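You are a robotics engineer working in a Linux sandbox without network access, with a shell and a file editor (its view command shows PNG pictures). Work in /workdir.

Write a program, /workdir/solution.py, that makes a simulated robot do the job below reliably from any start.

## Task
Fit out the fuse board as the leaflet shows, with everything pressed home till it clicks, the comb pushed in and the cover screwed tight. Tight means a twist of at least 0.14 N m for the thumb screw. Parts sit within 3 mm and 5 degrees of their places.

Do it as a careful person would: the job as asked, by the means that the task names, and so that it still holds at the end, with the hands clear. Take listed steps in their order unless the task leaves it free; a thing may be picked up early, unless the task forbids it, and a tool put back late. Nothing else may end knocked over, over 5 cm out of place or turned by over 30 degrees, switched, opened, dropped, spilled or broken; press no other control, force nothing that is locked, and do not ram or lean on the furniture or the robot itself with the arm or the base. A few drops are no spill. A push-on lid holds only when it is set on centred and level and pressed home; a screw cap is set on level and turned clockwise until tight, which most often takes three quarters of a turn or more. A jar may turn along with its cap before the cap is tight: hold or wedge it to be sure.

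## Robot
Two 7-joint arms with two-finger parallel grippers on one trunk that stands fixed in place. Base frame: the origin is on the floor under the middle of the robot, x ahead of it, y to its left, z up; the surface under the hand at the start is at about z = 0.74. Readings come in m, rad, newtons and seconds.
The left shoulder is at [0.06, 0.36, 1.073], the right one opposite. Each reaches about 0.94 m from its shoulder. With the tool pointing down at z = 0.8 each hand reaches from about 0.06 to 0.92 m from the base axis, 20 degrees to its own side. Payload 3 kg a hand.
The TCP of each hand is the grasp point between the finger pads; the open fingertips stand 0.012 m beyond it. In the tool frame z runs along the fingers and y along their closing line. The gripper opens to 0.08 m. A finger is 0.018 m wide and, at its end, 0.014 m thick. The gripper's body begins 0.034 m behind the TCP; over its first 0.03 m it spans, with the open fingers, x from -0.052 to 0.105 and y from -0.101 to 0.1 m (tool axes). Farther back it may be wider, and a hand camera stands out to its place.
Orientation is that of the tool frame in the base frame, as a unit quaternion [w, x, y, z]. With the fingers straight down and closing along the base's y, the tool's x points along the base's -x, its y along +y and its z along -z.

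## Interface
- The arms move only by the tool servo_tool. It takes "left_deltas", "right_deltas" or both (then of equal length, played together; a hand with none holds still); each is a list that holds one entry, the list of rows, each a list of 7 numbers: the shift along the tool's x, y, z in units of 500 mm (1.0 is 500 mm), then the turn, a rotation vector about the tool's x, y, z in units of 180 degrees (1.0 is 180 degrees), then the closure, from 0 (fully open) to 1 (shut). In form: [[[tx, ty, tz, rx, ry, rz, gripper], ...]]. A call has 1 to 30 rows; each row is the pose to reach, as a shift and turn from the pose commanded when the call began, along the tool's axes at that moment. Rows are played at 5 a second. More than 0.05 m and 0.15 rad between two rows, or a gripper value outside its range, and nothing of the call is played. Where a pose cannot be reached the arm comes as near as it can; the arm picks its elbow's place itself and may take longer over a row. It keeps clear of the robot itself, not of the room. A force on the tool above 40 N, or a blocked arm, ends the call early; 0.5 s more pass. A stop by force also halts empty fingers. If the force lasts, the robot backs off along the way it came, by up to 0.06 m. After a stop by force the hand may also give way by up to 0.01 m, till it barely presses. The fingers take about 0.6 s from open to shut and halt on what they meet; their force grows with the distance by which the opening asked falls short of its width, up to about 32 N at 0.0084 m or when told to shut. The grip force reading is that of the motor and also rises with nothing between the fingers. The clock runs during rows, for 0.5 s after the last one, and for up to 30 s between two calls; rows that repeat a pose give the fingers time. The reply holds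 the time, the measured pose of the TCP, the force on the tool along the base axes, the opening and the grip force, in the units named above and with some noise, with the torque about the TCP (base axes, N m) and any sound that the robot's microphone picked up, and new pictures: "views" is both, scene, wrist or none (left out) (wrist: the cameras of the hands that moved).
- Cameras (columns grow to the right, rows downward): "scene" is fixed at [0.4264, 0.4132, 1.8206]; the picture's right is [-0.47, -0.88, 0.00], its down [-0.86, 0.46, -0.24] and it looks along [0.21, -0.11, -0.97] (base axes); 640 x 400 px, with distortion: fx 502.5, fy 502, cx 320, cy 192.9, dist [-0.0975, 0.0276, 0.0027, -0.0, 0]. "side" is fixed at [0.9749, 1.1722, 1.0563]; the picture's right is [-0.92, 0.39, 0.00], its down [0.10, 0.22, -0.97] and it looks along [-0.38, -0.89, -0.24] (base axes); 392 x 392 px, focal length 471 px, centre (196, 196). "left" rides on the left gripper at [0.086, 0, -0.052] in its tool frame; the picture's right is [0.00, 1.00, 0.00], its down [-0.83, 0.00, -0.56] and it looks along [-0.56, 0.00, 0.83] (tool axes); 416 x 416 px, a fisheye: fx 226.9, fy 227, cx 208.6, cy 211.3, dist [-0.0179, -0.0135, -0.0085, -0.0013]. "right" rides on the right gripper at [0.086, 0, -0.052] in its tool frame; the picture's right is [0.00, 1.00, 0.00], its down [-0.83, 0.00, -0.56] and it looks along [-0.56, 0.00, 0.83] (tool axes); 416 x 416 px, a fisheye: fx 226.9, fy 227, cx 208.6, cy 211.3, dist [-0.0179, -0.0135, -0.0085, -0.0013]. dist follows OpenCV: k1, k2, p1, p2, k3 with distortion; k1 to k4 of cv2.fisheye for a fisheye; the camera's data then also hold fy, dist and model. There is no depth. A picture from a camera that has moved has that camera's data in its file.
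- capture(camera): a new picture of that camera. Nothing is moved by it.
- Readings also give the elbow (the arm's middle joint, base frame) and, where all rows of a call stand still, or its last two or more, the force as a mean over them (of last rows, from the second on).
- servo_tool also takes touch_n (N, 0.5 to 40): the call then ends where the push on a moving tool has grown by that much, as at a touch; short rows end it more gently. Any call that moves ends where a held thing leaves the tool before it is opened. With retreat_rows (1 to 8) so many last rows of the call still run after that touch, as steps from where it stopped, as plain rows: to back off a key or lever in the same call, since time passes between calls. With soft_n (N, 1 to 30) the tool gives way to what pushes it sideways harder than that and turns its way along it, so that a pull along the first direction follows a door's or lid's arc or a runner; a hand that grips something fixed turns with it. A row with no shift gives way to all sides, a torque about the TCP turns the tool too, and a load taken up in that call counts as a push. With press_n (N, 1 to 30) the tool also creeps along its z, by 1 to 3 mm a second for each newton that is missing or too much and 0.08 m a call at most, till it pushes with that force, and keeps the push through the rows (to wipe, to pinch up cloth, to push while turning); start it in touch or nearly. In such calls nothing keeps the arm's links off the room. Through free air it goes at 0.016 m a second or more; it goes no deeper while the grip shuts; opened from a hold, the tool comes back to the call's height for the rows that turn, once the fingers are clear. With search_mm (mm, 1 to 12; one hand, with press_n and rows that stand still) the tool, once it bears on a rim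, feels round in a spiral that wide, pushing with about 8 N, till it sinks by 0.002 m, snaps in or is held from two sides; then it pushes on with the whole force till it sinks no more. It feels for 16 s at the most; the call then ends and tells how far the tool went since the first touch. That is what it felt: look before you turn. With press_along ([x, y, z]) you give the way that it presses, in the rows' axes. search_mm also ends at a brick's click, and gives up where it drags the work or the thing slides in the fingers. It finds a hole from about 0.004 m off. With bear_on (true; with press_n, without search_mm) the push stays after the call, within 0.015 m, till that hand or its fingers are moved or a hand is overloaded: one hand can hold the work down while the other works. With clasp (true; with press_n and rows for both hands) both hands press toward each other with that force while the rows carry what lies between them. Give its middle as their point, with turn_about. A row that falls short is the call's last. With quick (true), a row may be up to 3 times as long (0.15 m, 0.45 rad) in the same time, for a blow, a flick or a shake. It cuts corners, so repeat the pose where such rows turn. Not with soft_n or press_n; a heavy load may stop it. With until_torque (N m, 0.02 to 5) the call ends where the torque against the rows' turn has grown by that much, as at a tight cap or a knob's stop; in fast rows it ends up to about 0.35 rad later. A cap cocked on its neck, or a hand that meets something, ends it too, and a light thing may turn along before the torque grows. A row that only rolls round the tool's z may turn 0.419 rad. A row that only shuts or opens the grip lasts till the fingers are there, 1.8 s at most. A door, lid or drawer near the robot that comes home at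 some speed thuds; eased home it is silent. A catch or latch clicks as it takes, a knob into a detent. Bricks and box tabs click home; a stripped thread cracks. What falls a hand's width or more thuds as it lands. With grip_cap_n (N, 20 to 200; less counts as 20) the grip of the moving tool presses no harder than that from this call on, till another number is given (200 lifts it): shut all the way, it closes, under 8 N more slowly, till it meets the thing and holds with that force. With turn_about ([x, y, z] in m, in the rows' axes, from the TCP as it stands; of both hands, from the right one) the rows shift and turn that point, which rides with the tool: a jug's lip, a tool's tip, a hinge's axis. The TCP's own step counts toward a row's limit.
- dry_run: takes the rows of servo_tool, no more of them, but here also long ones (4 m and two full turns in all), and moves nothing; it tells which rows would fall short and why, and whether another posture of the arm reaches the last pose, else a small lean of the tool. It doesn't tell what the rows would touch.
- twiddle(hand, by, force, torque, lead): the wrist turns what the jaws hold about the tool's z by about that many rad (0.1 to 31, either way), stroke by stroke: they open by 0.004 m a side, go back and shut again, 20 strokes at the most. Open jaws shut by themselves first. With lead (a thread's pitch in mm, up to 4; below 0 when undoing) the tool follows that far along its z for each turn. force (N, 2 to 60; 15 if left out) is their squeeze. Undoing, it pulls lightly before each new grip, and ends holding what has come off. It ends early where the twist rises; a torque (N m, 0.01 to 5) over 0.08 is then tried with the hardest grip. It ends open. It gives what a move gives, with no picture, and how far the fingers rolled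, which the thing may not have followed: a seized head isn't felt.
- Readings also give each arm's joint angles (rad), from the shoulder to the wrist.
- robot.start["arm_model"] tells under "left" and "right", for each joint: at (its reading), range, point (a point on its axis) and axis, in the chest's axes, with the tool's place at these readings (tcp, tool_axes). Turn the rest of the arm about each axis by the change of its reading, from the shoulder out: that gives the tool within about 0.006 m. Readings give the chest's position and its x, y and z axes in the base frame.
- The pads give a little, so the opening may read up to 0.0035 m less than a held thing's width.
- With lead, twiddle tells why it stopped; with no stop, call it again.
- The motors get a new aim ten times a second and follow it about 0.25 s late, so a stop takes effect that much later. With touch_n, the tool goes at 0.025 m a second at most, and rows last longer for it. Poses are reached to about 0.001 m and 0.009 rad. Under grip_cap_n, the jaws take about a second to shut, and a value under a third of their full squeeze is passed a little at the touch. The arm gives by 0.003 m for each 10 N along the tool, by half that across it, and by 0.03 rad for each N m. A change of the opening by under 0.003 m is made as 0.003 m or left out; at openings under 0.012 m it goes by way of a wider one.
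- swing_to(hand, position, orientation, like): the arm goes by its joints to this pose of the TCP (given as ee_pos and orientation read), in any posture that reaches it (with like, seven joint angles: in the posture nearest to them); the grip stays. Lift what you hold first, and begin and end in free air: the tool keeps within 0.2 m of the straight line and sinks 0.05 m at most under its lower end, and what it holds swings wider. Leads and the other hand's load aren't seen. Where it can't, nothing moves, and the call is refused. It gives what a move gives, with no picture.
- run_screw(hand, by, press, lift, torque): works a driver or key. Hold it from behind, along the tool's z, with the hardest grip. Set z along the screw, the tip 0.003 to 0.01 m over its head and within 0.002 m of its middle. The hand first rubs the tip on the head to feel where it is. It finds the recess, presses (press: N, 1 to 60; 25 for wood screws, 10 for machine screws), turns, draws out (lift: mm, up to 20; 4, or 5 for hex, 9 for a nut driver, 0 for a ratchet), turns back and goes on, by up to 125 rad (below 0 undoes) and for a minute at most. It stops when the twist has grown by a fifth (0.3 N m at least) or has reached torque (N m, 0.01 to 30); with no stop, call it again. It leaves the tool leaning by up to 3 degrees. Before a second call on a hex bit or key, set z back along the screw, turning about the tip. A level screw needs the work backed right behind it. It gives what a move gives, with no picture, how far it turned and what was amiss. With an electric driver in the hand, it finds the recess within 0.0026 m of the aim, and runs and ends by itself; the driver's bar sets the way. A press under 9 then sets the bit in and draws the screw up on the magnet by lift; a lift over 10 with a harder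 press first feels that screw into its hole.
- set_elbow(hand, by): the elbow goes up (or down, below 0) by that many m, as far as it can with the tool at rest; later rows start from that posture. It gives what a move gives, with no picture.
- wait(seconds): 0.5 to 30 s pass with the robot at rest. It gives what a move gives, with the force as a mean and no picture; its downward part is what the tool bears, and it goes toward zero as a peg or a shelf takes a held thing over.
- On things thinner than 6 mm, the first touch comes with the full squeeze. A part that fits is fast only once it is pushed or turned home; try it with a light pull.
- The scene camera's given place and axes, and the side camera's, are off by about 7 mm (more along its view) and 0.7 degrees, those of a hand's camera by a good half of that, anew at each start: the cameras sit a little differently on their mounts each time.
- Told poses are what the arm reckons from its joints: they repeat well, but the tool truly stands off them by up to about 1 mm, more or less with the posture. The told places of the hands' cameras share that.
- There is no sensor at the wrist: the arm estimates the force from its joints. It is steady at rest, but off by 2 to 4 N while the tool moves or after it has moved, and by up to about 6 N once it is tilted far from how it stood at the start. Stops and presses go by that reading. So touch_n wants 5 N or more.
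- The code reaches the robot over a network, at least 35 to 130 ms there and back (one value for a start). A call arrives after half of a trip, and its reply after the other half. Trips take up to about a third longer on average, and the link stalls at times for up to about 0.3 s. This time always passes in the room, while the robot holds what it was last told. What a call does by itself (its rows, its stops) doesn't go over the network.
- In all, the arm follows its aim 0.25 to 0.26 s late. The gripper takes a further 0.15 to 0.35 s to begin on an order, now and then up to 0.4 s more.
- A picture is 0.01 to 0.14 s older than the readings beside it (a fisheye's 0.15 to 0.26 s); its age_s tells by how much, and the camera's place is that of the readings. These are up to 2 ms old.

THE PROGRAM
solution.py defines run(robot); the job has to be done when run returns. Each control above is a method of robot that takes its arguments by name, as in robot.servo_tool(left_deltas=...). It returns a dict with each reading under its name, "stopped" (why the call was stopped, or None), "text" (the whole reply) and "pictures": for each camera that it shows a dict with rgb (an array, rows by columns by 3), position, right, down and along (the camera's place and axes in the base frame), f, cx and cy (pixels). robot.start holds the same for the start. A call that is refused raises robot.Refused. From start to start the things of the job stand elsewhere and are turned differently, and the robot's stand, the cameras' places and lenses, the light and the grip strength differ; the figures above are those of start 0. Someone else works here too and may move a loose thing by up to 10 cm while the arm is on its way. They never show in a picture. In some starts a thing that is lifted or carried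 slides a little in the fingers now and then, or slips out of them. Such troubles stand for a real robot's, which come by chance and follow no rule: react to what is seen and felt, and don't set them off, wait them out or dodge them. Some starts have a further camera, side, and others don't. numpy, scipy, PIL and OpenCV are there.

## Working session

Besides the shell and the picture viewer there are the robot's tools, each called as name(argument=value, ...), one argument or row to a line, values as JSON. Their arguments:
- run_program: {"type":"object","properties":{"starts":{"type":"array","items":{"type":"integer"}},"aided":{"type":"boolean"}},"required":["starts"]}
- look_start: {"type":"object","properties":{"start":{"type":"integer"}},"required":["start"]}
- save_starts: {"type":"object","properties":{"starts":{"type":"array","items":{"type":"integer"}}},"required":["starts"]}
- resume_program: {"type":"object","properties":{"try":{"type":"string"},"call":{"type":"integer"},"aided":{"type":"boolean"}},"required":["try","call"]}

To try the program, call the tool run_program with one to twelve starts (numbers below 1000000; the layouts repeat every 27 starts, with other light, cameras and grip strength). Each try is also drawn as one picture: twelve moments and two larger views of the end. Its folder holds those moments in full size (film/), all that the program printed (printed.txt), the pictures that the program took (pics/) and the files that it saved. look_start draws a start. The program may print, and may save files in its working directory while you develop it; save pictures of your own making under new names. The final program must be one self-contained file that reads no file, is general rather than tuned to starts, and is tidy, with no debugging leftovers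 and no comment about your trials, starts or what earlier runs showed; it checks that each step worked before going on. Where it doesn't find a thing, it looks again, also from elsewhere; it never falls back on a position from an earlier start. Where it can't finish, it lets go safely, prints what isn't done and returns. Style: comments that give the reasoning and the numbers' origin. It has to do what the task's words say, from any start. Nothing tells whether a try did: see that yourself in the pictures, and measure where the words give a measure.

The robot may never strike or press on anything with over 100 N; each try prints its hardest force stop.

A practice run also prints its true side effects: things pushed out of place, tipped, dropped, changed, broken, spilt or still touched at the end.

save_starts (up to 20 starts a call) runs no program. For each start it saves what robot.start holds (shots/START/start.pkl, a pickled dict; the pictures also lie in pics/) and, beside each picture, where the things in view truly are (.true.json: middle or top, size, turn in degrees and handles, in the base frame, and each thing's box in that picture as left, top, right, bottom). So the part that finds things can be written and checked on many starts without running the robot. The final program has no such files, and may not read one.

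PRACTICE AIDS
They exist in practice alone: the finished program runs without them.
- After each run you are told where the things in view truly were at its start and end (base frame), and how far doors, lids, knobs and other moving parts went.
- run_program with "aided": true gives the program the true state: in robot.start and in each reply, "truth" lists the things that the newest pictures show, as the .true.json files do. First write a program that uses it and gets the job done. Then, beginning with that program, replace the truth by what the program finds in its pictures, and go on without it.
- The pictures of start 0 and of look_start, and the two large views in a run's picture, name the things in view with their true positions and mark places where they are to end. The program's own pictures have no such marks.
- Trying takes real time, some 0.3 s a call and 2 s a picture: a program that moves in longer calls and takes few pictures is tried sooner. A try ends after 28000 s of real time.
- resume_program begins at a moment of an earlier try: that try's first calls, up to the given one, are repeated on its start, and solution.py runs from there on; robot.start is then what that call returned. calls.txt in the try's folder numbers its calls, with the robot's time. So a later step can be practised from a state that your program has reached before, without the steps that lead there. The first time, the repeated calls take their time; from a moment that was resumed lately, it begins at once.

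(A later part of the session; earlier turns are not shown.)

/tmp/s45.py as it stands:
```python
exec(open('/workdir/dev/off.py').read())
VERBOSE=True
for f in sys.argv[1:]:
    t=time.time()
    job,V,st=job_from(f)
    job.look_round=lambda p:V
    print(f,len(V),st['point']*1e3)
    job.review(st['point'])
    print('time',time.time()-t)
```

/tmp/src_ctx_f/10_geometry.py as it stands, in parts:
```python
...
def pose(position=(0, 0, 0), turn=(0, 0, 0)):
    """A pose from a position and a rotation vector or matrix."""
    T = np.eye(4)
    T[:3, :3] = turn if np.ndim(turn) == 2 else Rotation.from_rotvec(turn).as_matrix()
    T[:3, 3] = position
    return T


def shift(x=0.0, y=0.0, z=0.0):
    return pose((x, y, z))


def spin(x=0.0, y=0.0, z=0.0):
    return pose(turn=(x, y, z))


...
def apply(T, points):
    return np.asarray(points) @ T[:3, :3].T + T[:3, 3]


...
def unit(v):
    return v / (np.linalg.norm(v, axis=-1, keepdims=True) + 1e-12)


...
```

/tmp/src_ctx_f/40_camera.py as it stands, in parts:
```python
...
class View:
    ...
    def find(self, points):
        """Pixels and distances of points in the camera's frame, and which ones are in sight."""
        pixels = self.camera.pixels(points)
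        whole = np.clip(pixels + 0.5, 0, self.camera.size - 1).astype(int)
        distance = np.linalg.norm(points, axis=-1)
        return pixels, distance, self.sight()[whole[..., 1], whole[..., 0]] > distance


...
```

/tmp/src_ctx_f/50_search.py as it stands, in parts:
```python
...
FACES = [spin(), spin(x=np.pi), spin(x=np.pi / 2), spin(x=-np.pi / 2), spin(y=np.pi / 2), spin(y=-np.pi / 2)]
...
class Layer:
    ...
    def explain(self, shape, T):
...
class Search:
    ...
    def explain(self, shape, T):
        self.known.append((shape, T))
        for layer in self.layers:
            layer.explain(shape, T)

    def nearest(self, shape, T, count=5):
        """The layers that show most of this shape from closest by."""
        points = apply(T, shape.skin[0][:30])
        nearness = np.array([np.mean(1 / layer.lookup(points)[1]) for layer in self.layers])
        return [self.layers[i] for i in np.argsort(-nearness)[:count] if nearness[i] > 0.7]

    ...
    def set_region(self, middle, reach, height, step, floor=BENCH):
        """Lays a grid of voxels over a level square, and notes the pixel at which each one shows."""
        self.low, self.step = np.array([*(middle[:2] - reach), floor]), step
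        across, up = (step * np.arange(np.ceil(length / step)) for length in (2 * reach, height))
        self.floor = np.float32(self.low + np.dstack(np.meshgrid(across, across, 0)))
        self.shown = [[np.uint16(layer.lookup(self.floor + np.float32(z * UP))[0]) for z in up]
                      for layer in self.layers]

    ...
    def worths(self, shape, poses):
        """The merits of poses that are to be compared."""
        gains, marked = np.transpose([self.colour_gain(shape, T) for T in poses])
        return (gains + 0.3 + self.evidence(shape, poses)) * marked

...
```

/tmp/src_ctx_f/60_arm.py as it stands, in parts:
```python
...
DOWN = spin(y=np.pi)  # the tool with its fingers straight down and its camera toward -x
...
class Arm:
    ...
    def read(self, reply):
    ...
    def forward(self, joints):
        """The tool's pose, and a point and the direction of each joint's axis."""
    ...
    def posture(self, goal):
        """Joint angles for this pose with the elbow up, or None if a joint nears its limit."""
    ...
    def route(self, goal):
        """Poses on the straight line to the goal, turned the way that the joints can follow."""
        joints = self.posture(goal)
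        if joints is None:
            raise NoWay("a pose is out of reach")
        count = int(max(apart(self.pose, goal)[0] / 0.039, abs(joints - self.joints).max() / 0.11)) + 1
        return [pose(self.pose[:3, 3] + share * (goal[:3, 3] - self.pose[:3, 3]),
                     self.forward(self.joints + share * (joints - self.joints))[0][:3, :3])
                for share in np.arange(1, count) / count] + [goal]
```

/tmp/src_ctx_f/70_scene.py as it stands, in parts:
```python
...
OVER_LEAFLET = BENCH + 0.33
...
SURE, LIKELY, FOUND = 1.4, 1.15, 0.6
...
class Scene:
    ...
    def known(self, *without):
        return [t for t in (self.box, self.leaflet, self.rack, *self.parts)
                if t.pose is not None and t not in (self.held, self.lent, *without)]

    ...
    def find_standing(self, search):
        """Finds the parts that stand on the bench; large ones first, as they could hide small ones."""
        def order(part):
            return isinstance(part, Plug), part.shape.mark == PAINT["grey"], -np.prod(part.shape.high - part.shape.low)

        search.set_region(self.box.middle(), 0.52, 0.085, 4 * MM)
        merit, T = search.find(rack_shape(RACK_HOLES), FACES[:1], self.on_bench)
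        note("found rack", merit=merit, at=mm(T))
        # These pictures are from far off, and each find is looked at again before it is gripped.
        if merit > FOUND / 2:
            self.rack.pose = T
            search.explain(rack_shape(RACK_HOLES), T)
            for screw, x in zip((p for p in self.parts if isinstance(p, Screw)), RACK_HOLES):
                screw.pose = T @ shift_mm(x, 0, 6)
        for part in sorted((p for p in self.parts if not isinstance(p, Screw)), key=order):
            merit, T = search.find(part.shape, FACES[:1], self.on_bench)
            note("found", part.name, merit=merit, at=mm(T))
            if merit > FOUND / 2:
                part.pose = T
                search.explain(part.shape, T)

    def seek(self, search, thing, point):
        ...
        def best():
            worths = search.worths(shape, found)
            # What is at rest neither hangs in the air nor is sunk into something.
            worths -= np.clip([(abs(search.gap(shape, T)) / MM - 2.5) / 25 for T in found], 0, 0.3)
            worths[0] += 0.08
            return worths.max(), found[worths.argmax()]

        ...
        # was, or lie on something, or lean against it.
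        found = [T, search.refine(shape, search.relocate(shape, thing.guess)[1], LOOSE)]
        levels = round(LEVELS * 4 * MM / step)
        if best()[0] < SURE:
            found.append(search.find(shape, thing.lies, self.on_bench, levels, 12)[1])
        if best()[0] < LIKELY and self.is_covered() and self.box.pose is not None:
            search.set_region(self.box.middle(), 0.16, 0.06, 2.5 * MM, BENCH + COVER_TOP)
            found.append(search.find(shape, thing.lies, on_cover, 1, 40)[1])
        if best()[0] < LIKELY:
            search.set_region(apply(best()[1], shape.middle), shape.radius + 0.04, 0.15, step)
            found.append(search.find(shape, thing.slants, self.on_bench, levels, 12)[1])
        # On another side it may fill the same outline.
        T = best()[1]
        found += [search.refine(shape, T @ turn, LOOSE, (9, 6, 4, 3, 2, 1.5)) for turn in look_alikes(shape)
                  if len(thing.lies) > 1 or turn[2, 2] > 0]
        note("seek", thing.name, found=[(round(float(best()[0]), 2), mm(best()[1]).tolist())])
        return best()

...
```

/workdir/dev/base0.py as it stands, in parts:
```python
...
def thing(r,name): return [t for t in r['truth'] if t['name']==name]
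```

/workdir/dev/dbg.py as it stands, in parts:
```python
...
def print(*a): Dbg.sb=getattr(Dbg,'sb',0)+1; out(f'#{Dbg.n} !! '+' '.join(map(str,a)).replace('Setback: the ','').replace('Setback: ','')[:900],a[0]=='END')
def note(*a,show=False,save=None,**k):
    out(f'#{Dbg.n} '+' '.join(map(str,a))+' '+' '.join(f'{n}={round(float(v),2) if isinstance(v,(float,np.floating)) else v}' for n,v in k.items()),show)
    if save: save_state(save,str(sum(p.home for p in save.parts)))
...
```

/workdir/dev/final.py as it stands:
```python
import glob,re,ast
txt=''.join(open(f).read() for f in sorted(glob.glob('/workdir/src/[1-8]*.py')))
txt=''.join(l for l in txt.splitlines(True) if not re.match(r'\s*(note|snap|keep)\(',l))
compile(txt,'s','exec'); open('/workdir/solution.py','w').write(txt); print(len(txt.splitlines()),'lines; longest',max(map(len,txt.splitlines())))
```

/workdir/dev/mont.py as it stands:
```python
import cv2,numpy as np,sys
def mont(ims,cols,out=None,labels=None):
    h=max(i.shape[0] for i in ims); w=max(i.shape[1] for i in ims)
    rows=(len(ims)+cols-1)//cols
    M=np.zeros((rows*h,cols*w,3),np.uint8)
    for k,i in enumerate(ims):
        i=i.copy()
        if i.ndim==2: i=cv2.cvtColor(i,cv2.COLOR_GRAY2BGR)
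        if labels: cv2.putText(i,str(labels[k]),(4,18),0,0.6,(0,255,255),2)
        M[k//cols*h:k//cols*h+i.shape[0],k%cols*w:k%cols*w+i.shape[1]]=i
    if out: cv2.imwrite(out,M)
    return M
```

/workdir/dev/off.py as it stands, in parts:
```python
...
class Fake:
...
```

```bash
cd /workdir; cat > /tmp/t4.py <<'E'
def S(f,a,b):
    p='/workdir/src/'+f; t=open(p).read(); assert t.count(a)==1,(f,a[:50],t.count(a)); open(p,'w').write(t.replace(a,b))
S('70_scene.py','''            worths[0] += 0.08
''','''            # One picture alone tells no depth: a thing of the same colour behind it fits as well.
            worths -= [0.4 * (len(search.nearest(shape, T)) < min(2, len(search.layers))) for T in found]
            worths[0] += 0.08
''')
S('70_scene.py','''        if best()[0] < LIKELY:
            search.set_region(apply(best()[1], shape.middle), shape.radius + 0.04, 0.15, step)
            found.append(search.find(shape, thing.slants, self.on_bench, levels, 12)[1])
''','''        likeliest = apply(best()[1], shape.middle)
        for place in [likeliest] + [point] * int(np.linalg.norm((likeliest - point)[:2]) > 0.04):
            if best()[0] < LIKELY:
                search.set_region(place, shape.radius + 0.04, 0.15, step)
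                found.append(search.find(shape, thing.slants, self.on_bench, levels, 12)[1])
''')
S('70_scene.py','''        for part in sorted((p for p in self.parts if not isinstance(p, Screw)), key=order):
            merit, T = search.find(part.shape, FACES[:1], self.on_bench)
            note("found", part.name, merit=merit, at=mm(T))
            if merit > FOUND / 2:
                part.pose = T
                search.explain(part.shape, T)
''','''        # One that stands close between others may only show once those are known.
        for part in 2 * sorted((p for p in self.parts if not isinstance(p, Screw)), key=order):
            if part.pose is None:
                merit, T = search.find(part.shape, FACES[:1], self.on_bench)
                note("found", part.name, merit=merit, at=mm(T))
                if merit > FOUND / 2:
                    part.pose = T
                    search.explain(part.shape, T)
''')
E
python /tmp/t4.py
export OMP_NUM_THREADS=1 OPENBLAS_NUM_THREADS=1; nproc
for n in 0150 0160 0172 0193 0203 0213; do python /tmp/s45.py runs/042_start45/review_$n.pkl > /tmp/o$n.txt & done; wait; grep -h -E "seek|time|pkl" /tmp/o0[12]*.txt | cut -c1-200; W=200 dev/lg.sh 042_start45 215 260 | grep -v review
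```

```text
1
runs/042_start45/review_0150.pkl 3 [622.7 -62.2 846.8]
#150 seek main switch found=[(1.34, [624.1, -63.9, 750.2, -38.2, -18.1, -125.7])]
time 49.15275692939758
runs/042_start45/review_0160.pkl 3 [380.7 151.8 855.2]
#160 seek main switch found=[(0.69, [449.7, 110.8, 740.1, 0.2, 0.3, -134.1])]
time 70.59312701225281
runs/042_start45/review_0172.pkl 3 [598.8 -24.5 784.2]
#172 seek main switch found=[(1.36, [624.0, -64.1, 750.1, -38.2, -18.2, -125.9])]
time 69.07614374160767
runs/042_start45/review_0193.pkl 3 [602.9 -51.8 781.9]
#193 seek main switch found=[(1.11, [624.5, -62.1, 752.2, -49.0, -22.3, -124.2])]
time 70.00103902816772
runs/042_start45/review_0203.pkl 3 [397.4 154.4 857.9]
#203 seek main switch found=[(0.71, [449.6, 110.1, 740.1, 0.1, -0.3, -134.2])]
time 67.22495985031128
runs/042_start45/review_0213.pkl 3 [616.9 -42.  777.7]
#213 seek main switch found=[(1.16, [624.6, -61.7, 752.5, -49.1, -22.3, -124.3])]
time 69.31018376350403
#215 measure main switch m-0.0 e0.13 [-1.6 -1.8 -4.9 -4.1 0.2 1.2]
#215 newest m-0.0 e0.13 sees=1
#215 !! main switch is not where it was
#222 seek main switch found=[(0.82, [617.5, -35.7, 815.1, -112.7, 130.7, 10.8])]
#222 plan main switch hold=(9.6, [0 , 0 , 19.9, 0.6, -0.6, 90 ]), 49, 0, None)
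#222 drag main switch tool=[613.7 -45.7 826.9 162.8 76.8 0 ] step=[-33.5 10.2 0 ] room=4.0
#233 seek main switch found=[(1.15, [621.3, -54.2, 752.5, -54.0, -20.7, -130.1])]
#233 plan main switch hold=(12.6, [24. , 0 , 63.8, 0 , -102.8, 0 ]), 59, 0, None)
#236 measure main switch m1.44 e0.79 [0.2 0.1 -0.2 -0.2 0 -0.2]
#236 newest m1.44 e0.79 sees=1
#238 measure main switch m1.41 e0.76 [-0.2 -0.1 0.2 0 0 0 ]
#238 newest m1.4 e0.75 sees=1
#240 gripped left opening=44.5 width=44.85 force=[-0.4 1.4 0.1]
#241 loan hold=(1.1, [0 , 24.5, 27.4, 35.2, -35.2, 84.9]), 49)
#244 hold main switch gain=0.69 e0.65 [-1.3 0.2 0.1 -0.1 1.6 0 ]
#246 !! row 1 steps farther than a row can; nothing moved
#249 loan hold=(1.1, [0 , 24.5, 27.4, 35.2, -35.2, 84.9]), 49)
#251 hold main switch gain=0.7 e0.65 [-1.3 0.2 0.2 -0.2 1.7 0 ]
#253 !! row 1 steps farther than a row can; nothing moved
#256 loan hold=(1.1, [0 , 24.5, 27.4, 35.2, -35.2, 84.9]), 49)
#258 hold main switch gain=0.7 e0.66 [-1.1 0.1 0.5 -0.1 1.8 -0.2]
#260 !! row 1 steps farther than a row can; nothing moved
```

```bash
cd /workdir; W=330 dev/lg.sh 042_start45 241 275 all | cut -c1-330; grep -n "def meeting" -A32 src/75_plan.py
```

```text
 241 servo l t826 p[642.8 -35.2 913.6] f[0.9 1. -2.5] o44.5 j[0 -0.7 -1.3] 
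#241 loan hold=(1.1, [0 , 24.5, 27.4, 35.2, -35.2, 84.9]), 49)
 242 servo l t833 p[492.8 42.9 931. ] f[-1.7 -0.6 -2.8] o44.5 j[0.8 1.1 -3.4] 
 243 servo l t834 p[493. 43.2 931.8] f[-2.2 -0.2 -3.3] o44.5 j[0.8 1.1 -3.4] 
#244 hold main switch gain=0.69 e0.65 [-1.3 0.2 0.1 -0.1 1.6 0 ]
 245 servo r t839 p[379.4 -281.7 1049. ] f[-0.7 1.7 -1.8] o48.9 j[0.3 1.3 0.4] 
 246 servo r t840 p[381.7 -263.7 1047.7] f[-1.7 3. 0.2] o48.9 j[0.7 1.6 0.6] ['right hand out of reach, approached as far as the arm can: row 3 (row 3: joint 4 at its end (1 is at the shoul']
#246 !! row 1 steps farther than a row can; nothing moved
 247 servo r t842 p[381.6 -264.4 1069.9] f[0.1 4.2 -3.1] o48.9 j[0.6 1.5 0.6] 
 248 swing r t845 position=[0.35997199999999996, -0.45998799999999995, 1.07] orientation=[6.123233995736766e-17, 0.0, 1.0, 0.0] like=[-0.32194687106547776, -0.7525735178187917, -2.8118223003558125e-05, 2.747986745206839, -7.638342251044752e-05, 1.1461532558801049, -0.3219050771561234] p[360.4 -459.8 1069.5] f[-1.9 0.2 -1.4] o48.
 249 set_e l t846 by=0.3 p[492.2 43. 931.7] f[-1.3 0.8 -2.3] o44.5 j[0.8 1.1 -3.4] ['left hand out of reach, approached as far as the arm can: row 1']
#249 loan hold=(1.1, [0 , 24.5, 27.4, 35.2, -35.2, 84.9]), 49)
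 250 servo l t850 p[493.5 43.1 930.8] f[-1.5 -0.2 -2.5] o44.5 j[0.8 1.1 -3.4] 
#251 hold main switch gain=0.7 e0.65 [-1.3 0.2 0.2 -0.2 1.7 0 ]
 252 servo r t855 p[378.5 -281.1 1049.5] f[-0.1 2.5 -1.3] o48.9 j[0.3 1.3 0.5] 
 253 servo r t856 p[382.3 -264. 1047.4] f[0.2 2.9 -1.3] o48.9 j[0.7 1.6 0.5] ['right hand out of reach, approached as far as the arm can: row 3 (row 3: joint 4 at its end (1 is at the shoul']
#253 !! row 1 steps farther than a row can; nothing moved
 254 servo r t858 p[382.4 -263.7 1069.6] f[-0.6 2.8 -2.4] o48.9 j[0.6 1.5 0.6] 
 255 swing r t861 position=[0.35997199999999996, -0.45998799999999995, 1.07] orientation=[6.123233995736766e-17, 0.0, 1.0, 0.0] like=[-0.32194687106547776, -0.7525735178187917, -2.8118223003558125e-05, 2.747986745206839, -7.638342251044752e-05, 1.1461532558801049, -0.3219050771561234] p[359.8 -460 1069.4] f[-2.6 -0.3 -1.3] o48.9
 256 set_e l t862 by=0.3 p[492.9 43.1 931.3] f[-3.3 1.4 -3.7] o44.5 j[0.8 1.1 -3.4] ['left hand out of reach, approached as far as the arm can: row 1']
#256 loan hold=(1.1, [0 , 24.5, 27.4, 35.2, -35.2, 84.9]), 49)
 257 servo l t866 p[492.7 43.1 931.8] f[-2.3 1.1 -2.7] o44.5 j[0.8 1.1 -3.4] 
#258 hold main switch gain=0.7 e0.66 [-1.1 0.1 0.5 -0.1 1.8 -0.2]
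 259 servo r t871 p[378.6 -281.7 1048.8] f[-1.3 3.1 -2. ] o48.9 j[0.3 1.3 0.5] 
 260 servo r t872 p[382.2 -263.5 1047.8] f[-0.9 2.4 -2.2] o48.9 j[0.7 1.6 0.6] ['right hand out of reach, approached as far as the arm can: row 3 (row 3: joint 4 at its end (1 is at the shoul']
#260 !! row 1 steps farther than a row can; nothing moved
 261 servo r t874 p[382.1 -263.8 1069.8] f[-0.3 2.6 -3.4] o48.9 j[0.6 1.5 0.6] 
 262 swing r t876 position=[0.35997199999999996, -0.45998799999999995, 1.07] orientation=[6.123233995736766e-17, 0.0, 1.0, 0.0] like=[-0.32194687106547776, -0.7525735178187917, -2.8118223003558125e-05, 2.747986745206839, -7.638342251044752e-05, 1.1461532558801049, -0.3219050771561234] p[360 -459.8 1070.1] f[-1. 0.6 -1.6] o48.9 j
 263 set_e l t878 by=0.3 p[492.9 43.9 931.2] f[-1.3 0.1 -2.3] o44.5 j[0.8 1.1 -3.4] ['left hand out of reach, approached as far as the arm can: row 1']
 264 servo l t883 p[544.3 195.6 909. ] f[-1.9 1.1 -1.9] o44.5 j[0.4 0.4 -1.2] 
 265 servo l t887 p[595.5 349.2 887.6] f[-0.5 -1.1 -1.6] o44.5 j[-0.1 -0.3 0.9] 
 266 servo l t889 p[600.2 363.3 884.1] f[-0.3 0.9 -2.9] o44.5 j[-0.1 -0.3 1.1] 
#267 hold main switch gain=0.49 e0.67 [-1.8 0 -0.1 -0.1 2.6 -0.2]
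 268 servo l t896 touch_n=6 p[601.2 364.5 782.2] f[2.2 0.2 -1.3] o44.5 j[-0.2 -0.4 1.2] ['row 4 : TOUCH;']
#268 set down main switch at=[646.2 409.9 758.4 35.5 -85. 35.3]
 269 servo l t897 p[601.3 364.5 782.4] f[1.8 0.1 -0.6] o50.6 j[-0.2 -0.4 1.2] 
 270 servo l t899 p[600.7 364.5 846.6] f[-0.2 -0.3 -0.8] o50.6 j[-0.2 -0.3 1.1] 
#270 plan main switch hold=(9.6, [0 , 0 , 61.4, 127.3, 0 , -127.3]), 59, 0, None)
 271 servo l t904 p[602.9 365.1 850.2] f[-0.4 0.6 -2.8] o58.6 j[0.3 -0.4 -0.9] 
 272 servo l t908 p[602.2 366.6 847.5] f[-0.2 0.5 -0.2] o58.6 j[0.5 -0.4 -2.1] 
#273 measure main switch m1.74 e0.78 [0 0.2 -1.4 0.2 0 0 ]
#273 newest m1.74 e0.78 sees=1
 274 servo l t912 touch_n=8 p[604. 367.4 782.2] f[-2.4 0.8 -1. ] o58.6 j[0.4 -0.5 -2. ] 
#275 measure main switch m1.63 e0.66 [0 0 0.1 0 0 0 ]
#275 newest m1.52 e0.55 sees=1
258:def meeting(scene, left, right):
259-    """A pose of a part over the bench at which hands with these grasps lean toward each other."""
260-    spot = open_spot(scene)
261-    down, across = unit(left[:3, 2] + right[:3, 2]), unit(right[:3, 2] - left[:3, 2])
262-    level = pose(turn=[np.cross(down, across), across, -down]) @ shift(*-(left[:3, 3] + right[:3, 3]) / 2)
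263-    relief = Relief(scene.solids(), 5 * MM)
264-    for tilt, yaw in itertools.product((0, 15, -15, 30, -30), (0, -25, 25)):
265-        T = shift(*spot) @ spin(z=yaw * DEG) @ spin(y=tilt * DEG) @ level
266-        if all(arm.posture(tool) is not None and relief.room_at(hand_shape(80), tool) > 5 * MM
267-               for arm, grasp in ((scene.arm, left), (scene.helper, right)) for tool in (T @ grasp, T @ grasp @ BACK)):
268-            return T
269-    raise NoWay("the hands cannot meet")
270-
271-
272-def grip_room(scene, part, steps, play, tight):
273-    """For the part after each of the steps: the hand's headroom in the roomiest grip, up to 4 mm."""
274-    relief = Relief([(t.shape, t.pose) for t in scene.known() if not t.loose], tight)
275-    best = np.full(len(steps), -np.inf)
276-    for axes, width, points, costs, roll in approaches(part, part.pose, ROLLS):
277-        T = part.pose @ roll
278-        places = apply(T, points)
279-        places = places[np.argsort(costs - places[:, 2] / MM)[:3]]
280-        if scene.arm.posture(pose(places[0], T[:3, :3] @ axes)) is not None:
281-            hand, cramped = hand_shape(round((width + 2 * play) / MM)), np.flatnonzero(best < 4 * MM)
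282-            room = relief.headroom(hand, T[:3, :3] @ axes, (steps[cramped, None] + places).reshape(-1, 3))
283-            best[cramped] = np.maximum(best[cramped], room.reshape(-1, len(places)).max(1))
284-    return np.minimum(best, 4 * MM)
285-
286-
287-def plan_drag(scene, part):
288-    """For a part that cannot be gripped: a pose of the shut fingers on its top, a step toward a place
289-    where the hand has more room, and the headroom there."""
290-    shape, T, hand = part.shape, part.pose, hand_shape(0)
```

```bash
cd /workdir; cat > /tmp/r1.py <<'E'
exec(open('/workdir/dev/off.py').read())
np.set_printoptions(precision=3)
a=Arm(Fake(0),'right')
print(a.limits); print(a.points)
for j4 in (2.5,2.6,2.75,2.85,2.9,a.limits[1,3]):
    T,p,_=a.forward(np.array([0,0,0,j4,0,1,0])); print(j4,np.linalg.norm(p[5]-p[1]),np.linalg.norm(p[4]-p[1]),np.linalg.norm(T[:3,3]-p[5]))
E
python /tmp/r1.py; grep -h -c "out of reach, approached" runs/04[0-2]_*/log.txt | tr '\n' ' '; grep -h "servo.*out of reach, approached" runs/04[0-2]_*/log.txt | sed -E 's/.*(left|right) hand out of reach, approached as far as the arm can/\1/' | cut -c1-60 | sed -E 's/rows? [0-9, -]+//g' | sort | uniq -c
```

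```text
[[-2.862 -1.728 -2.862  0.105 -2.862 -0.576 -3.648]
 [ 2.862  1.728  2.862  3.037  2.862  3.124  2.077]]
[[ 0.06  -0.36   1.073]
 [ 0.06  -0.36   1.073]
 [ 0.173 -0.305  1.363]
 [ 0.238 -0.266  1.33 ]
 [ 0.561 -0.071  1.222]
 [ 0.561 -0.071  1.222]
 [ 0.636 -0.025  1.115]]
2.5 0.3828571927124619 0.38285719271246194 0.22486966798891853
2.6 0.3524535185432136 0.3524535185432137 0.2248696679889186
2.75 0.3054772306429837 0.3054772306429837 0.22486966798891853
2.85 0.2734285707071921 0.27342857070719195 0.22486966798891872
2.9 0.2572415902682702 0.2572415902682702 0.22486966798891855
3.03687 0.21262273706025772 0.21262273706025772 0.2248696679889184
4 0 3 4 2 2 4 4 2 4 2 1 10 0 2 0 1 2 0 0 1 1       1 left: (: joint 1 at its end (1 is at the should']
      1 left: (: the arm is stretched; short by 0.005']
      3 right: (: joint 4 at its end (1 is at the shoul']
```

```bash
cd /workdir; cat > /tmp/t5.py <<'E'
def S(f,a,b):
    p='/workdir/src/'+f; t=open(p).read(); assert t.count(a)==1,(f,a[:50],t.count(a)); open(p,'w').write(t.replace(a,b))
S('60_arm.py','''        return [pose(self.pose[:3, 3] + share * (goal[:3, 3] - self.pose[:3, 3]),
                     self.forward(self.joints + share * (joints - self.joints))[0][:3, :3])
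                for share in np.arange(1, count) / count] + [goal]
''','''        route = []
        for share in np.arange(1, count) / count:
            T, points, _ = self.forward(self.joints + share * (joints - self.joints))
            step = self.pose[:3, 3] + share * (goal[:3, 3] - self.pose[:3, 3]) - T[:3, 3]
            # The folded elbow keeps the wrist 0.21 m from the shoulder, so there the line has to bend.
            wrist = points[4] - points[1]
            lack = min(0.26, np.linalg.norm(wrist)) - np.linalg.norm(wrist + step)
            route.append(shift(*step + max(lack, 0) * unit(wrist + step)) @ T)
        return route + [goal]
''')
E
python /tmp/t5.py
cat > /tmp/r2.py <<'E'
exec(open('/workdir/dev/off.py').read())
a=Arm(Fake(0),'right')
rest = shift(*a.points[0, :2], OVER_LEAFLET) @ shift(0.3, -0.1) @ DOWN
a.pose=rest; a.joints=a.posture(rest)
rng=np.random.default_rng(0)
for k in range(12):
    goal=shift(0.47,-0.05,0.98)@spin(z=rng.uniform(-.4,.4))@spin(x=rng.uniform(.6,1.1))@spin(y=rng.uniform(-.5,.5))@spin(z=rng.uniform(-3,3))@DOWN
    if a.posture(goal) is None: continue
    R=a.route(goal)
    d=[np.linalg.norm(T[:3,3]-0.225*T[:3,2]-a.points[1]) for T in R]
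    line=[np.linalg.norm(np.cross(T[:3,3]-rest[:3,3],unit(goal[:3,3]-rest[:3,3]))) for T in R]
    print(len(R),round(min(d),3),round(max(line),3),round(max(np.linalg.norm(np.diff([T[:3,3] for T in R],axis=0),axis=1)),3))
E
python /tmp/r2.py; python dev/final.py; python dev/lint.py
```

```text
20 0.313 0.012 0.023
17 0.388 0.0 0.026
18 0.386 0.0 0.024
13 0.376 0.0 0.033
12 0.365 0.0 0.036
27 0.388 0.0 0.016
12 0.387 0.0 0.036
17 0.349 0.0 0.026
12 0.39 0.0 0.036
12 0.38 0.0 0.036
19 0.329 0.0 0.023
2691 lines; longest 120
unused def run 2686
undefined set()
```

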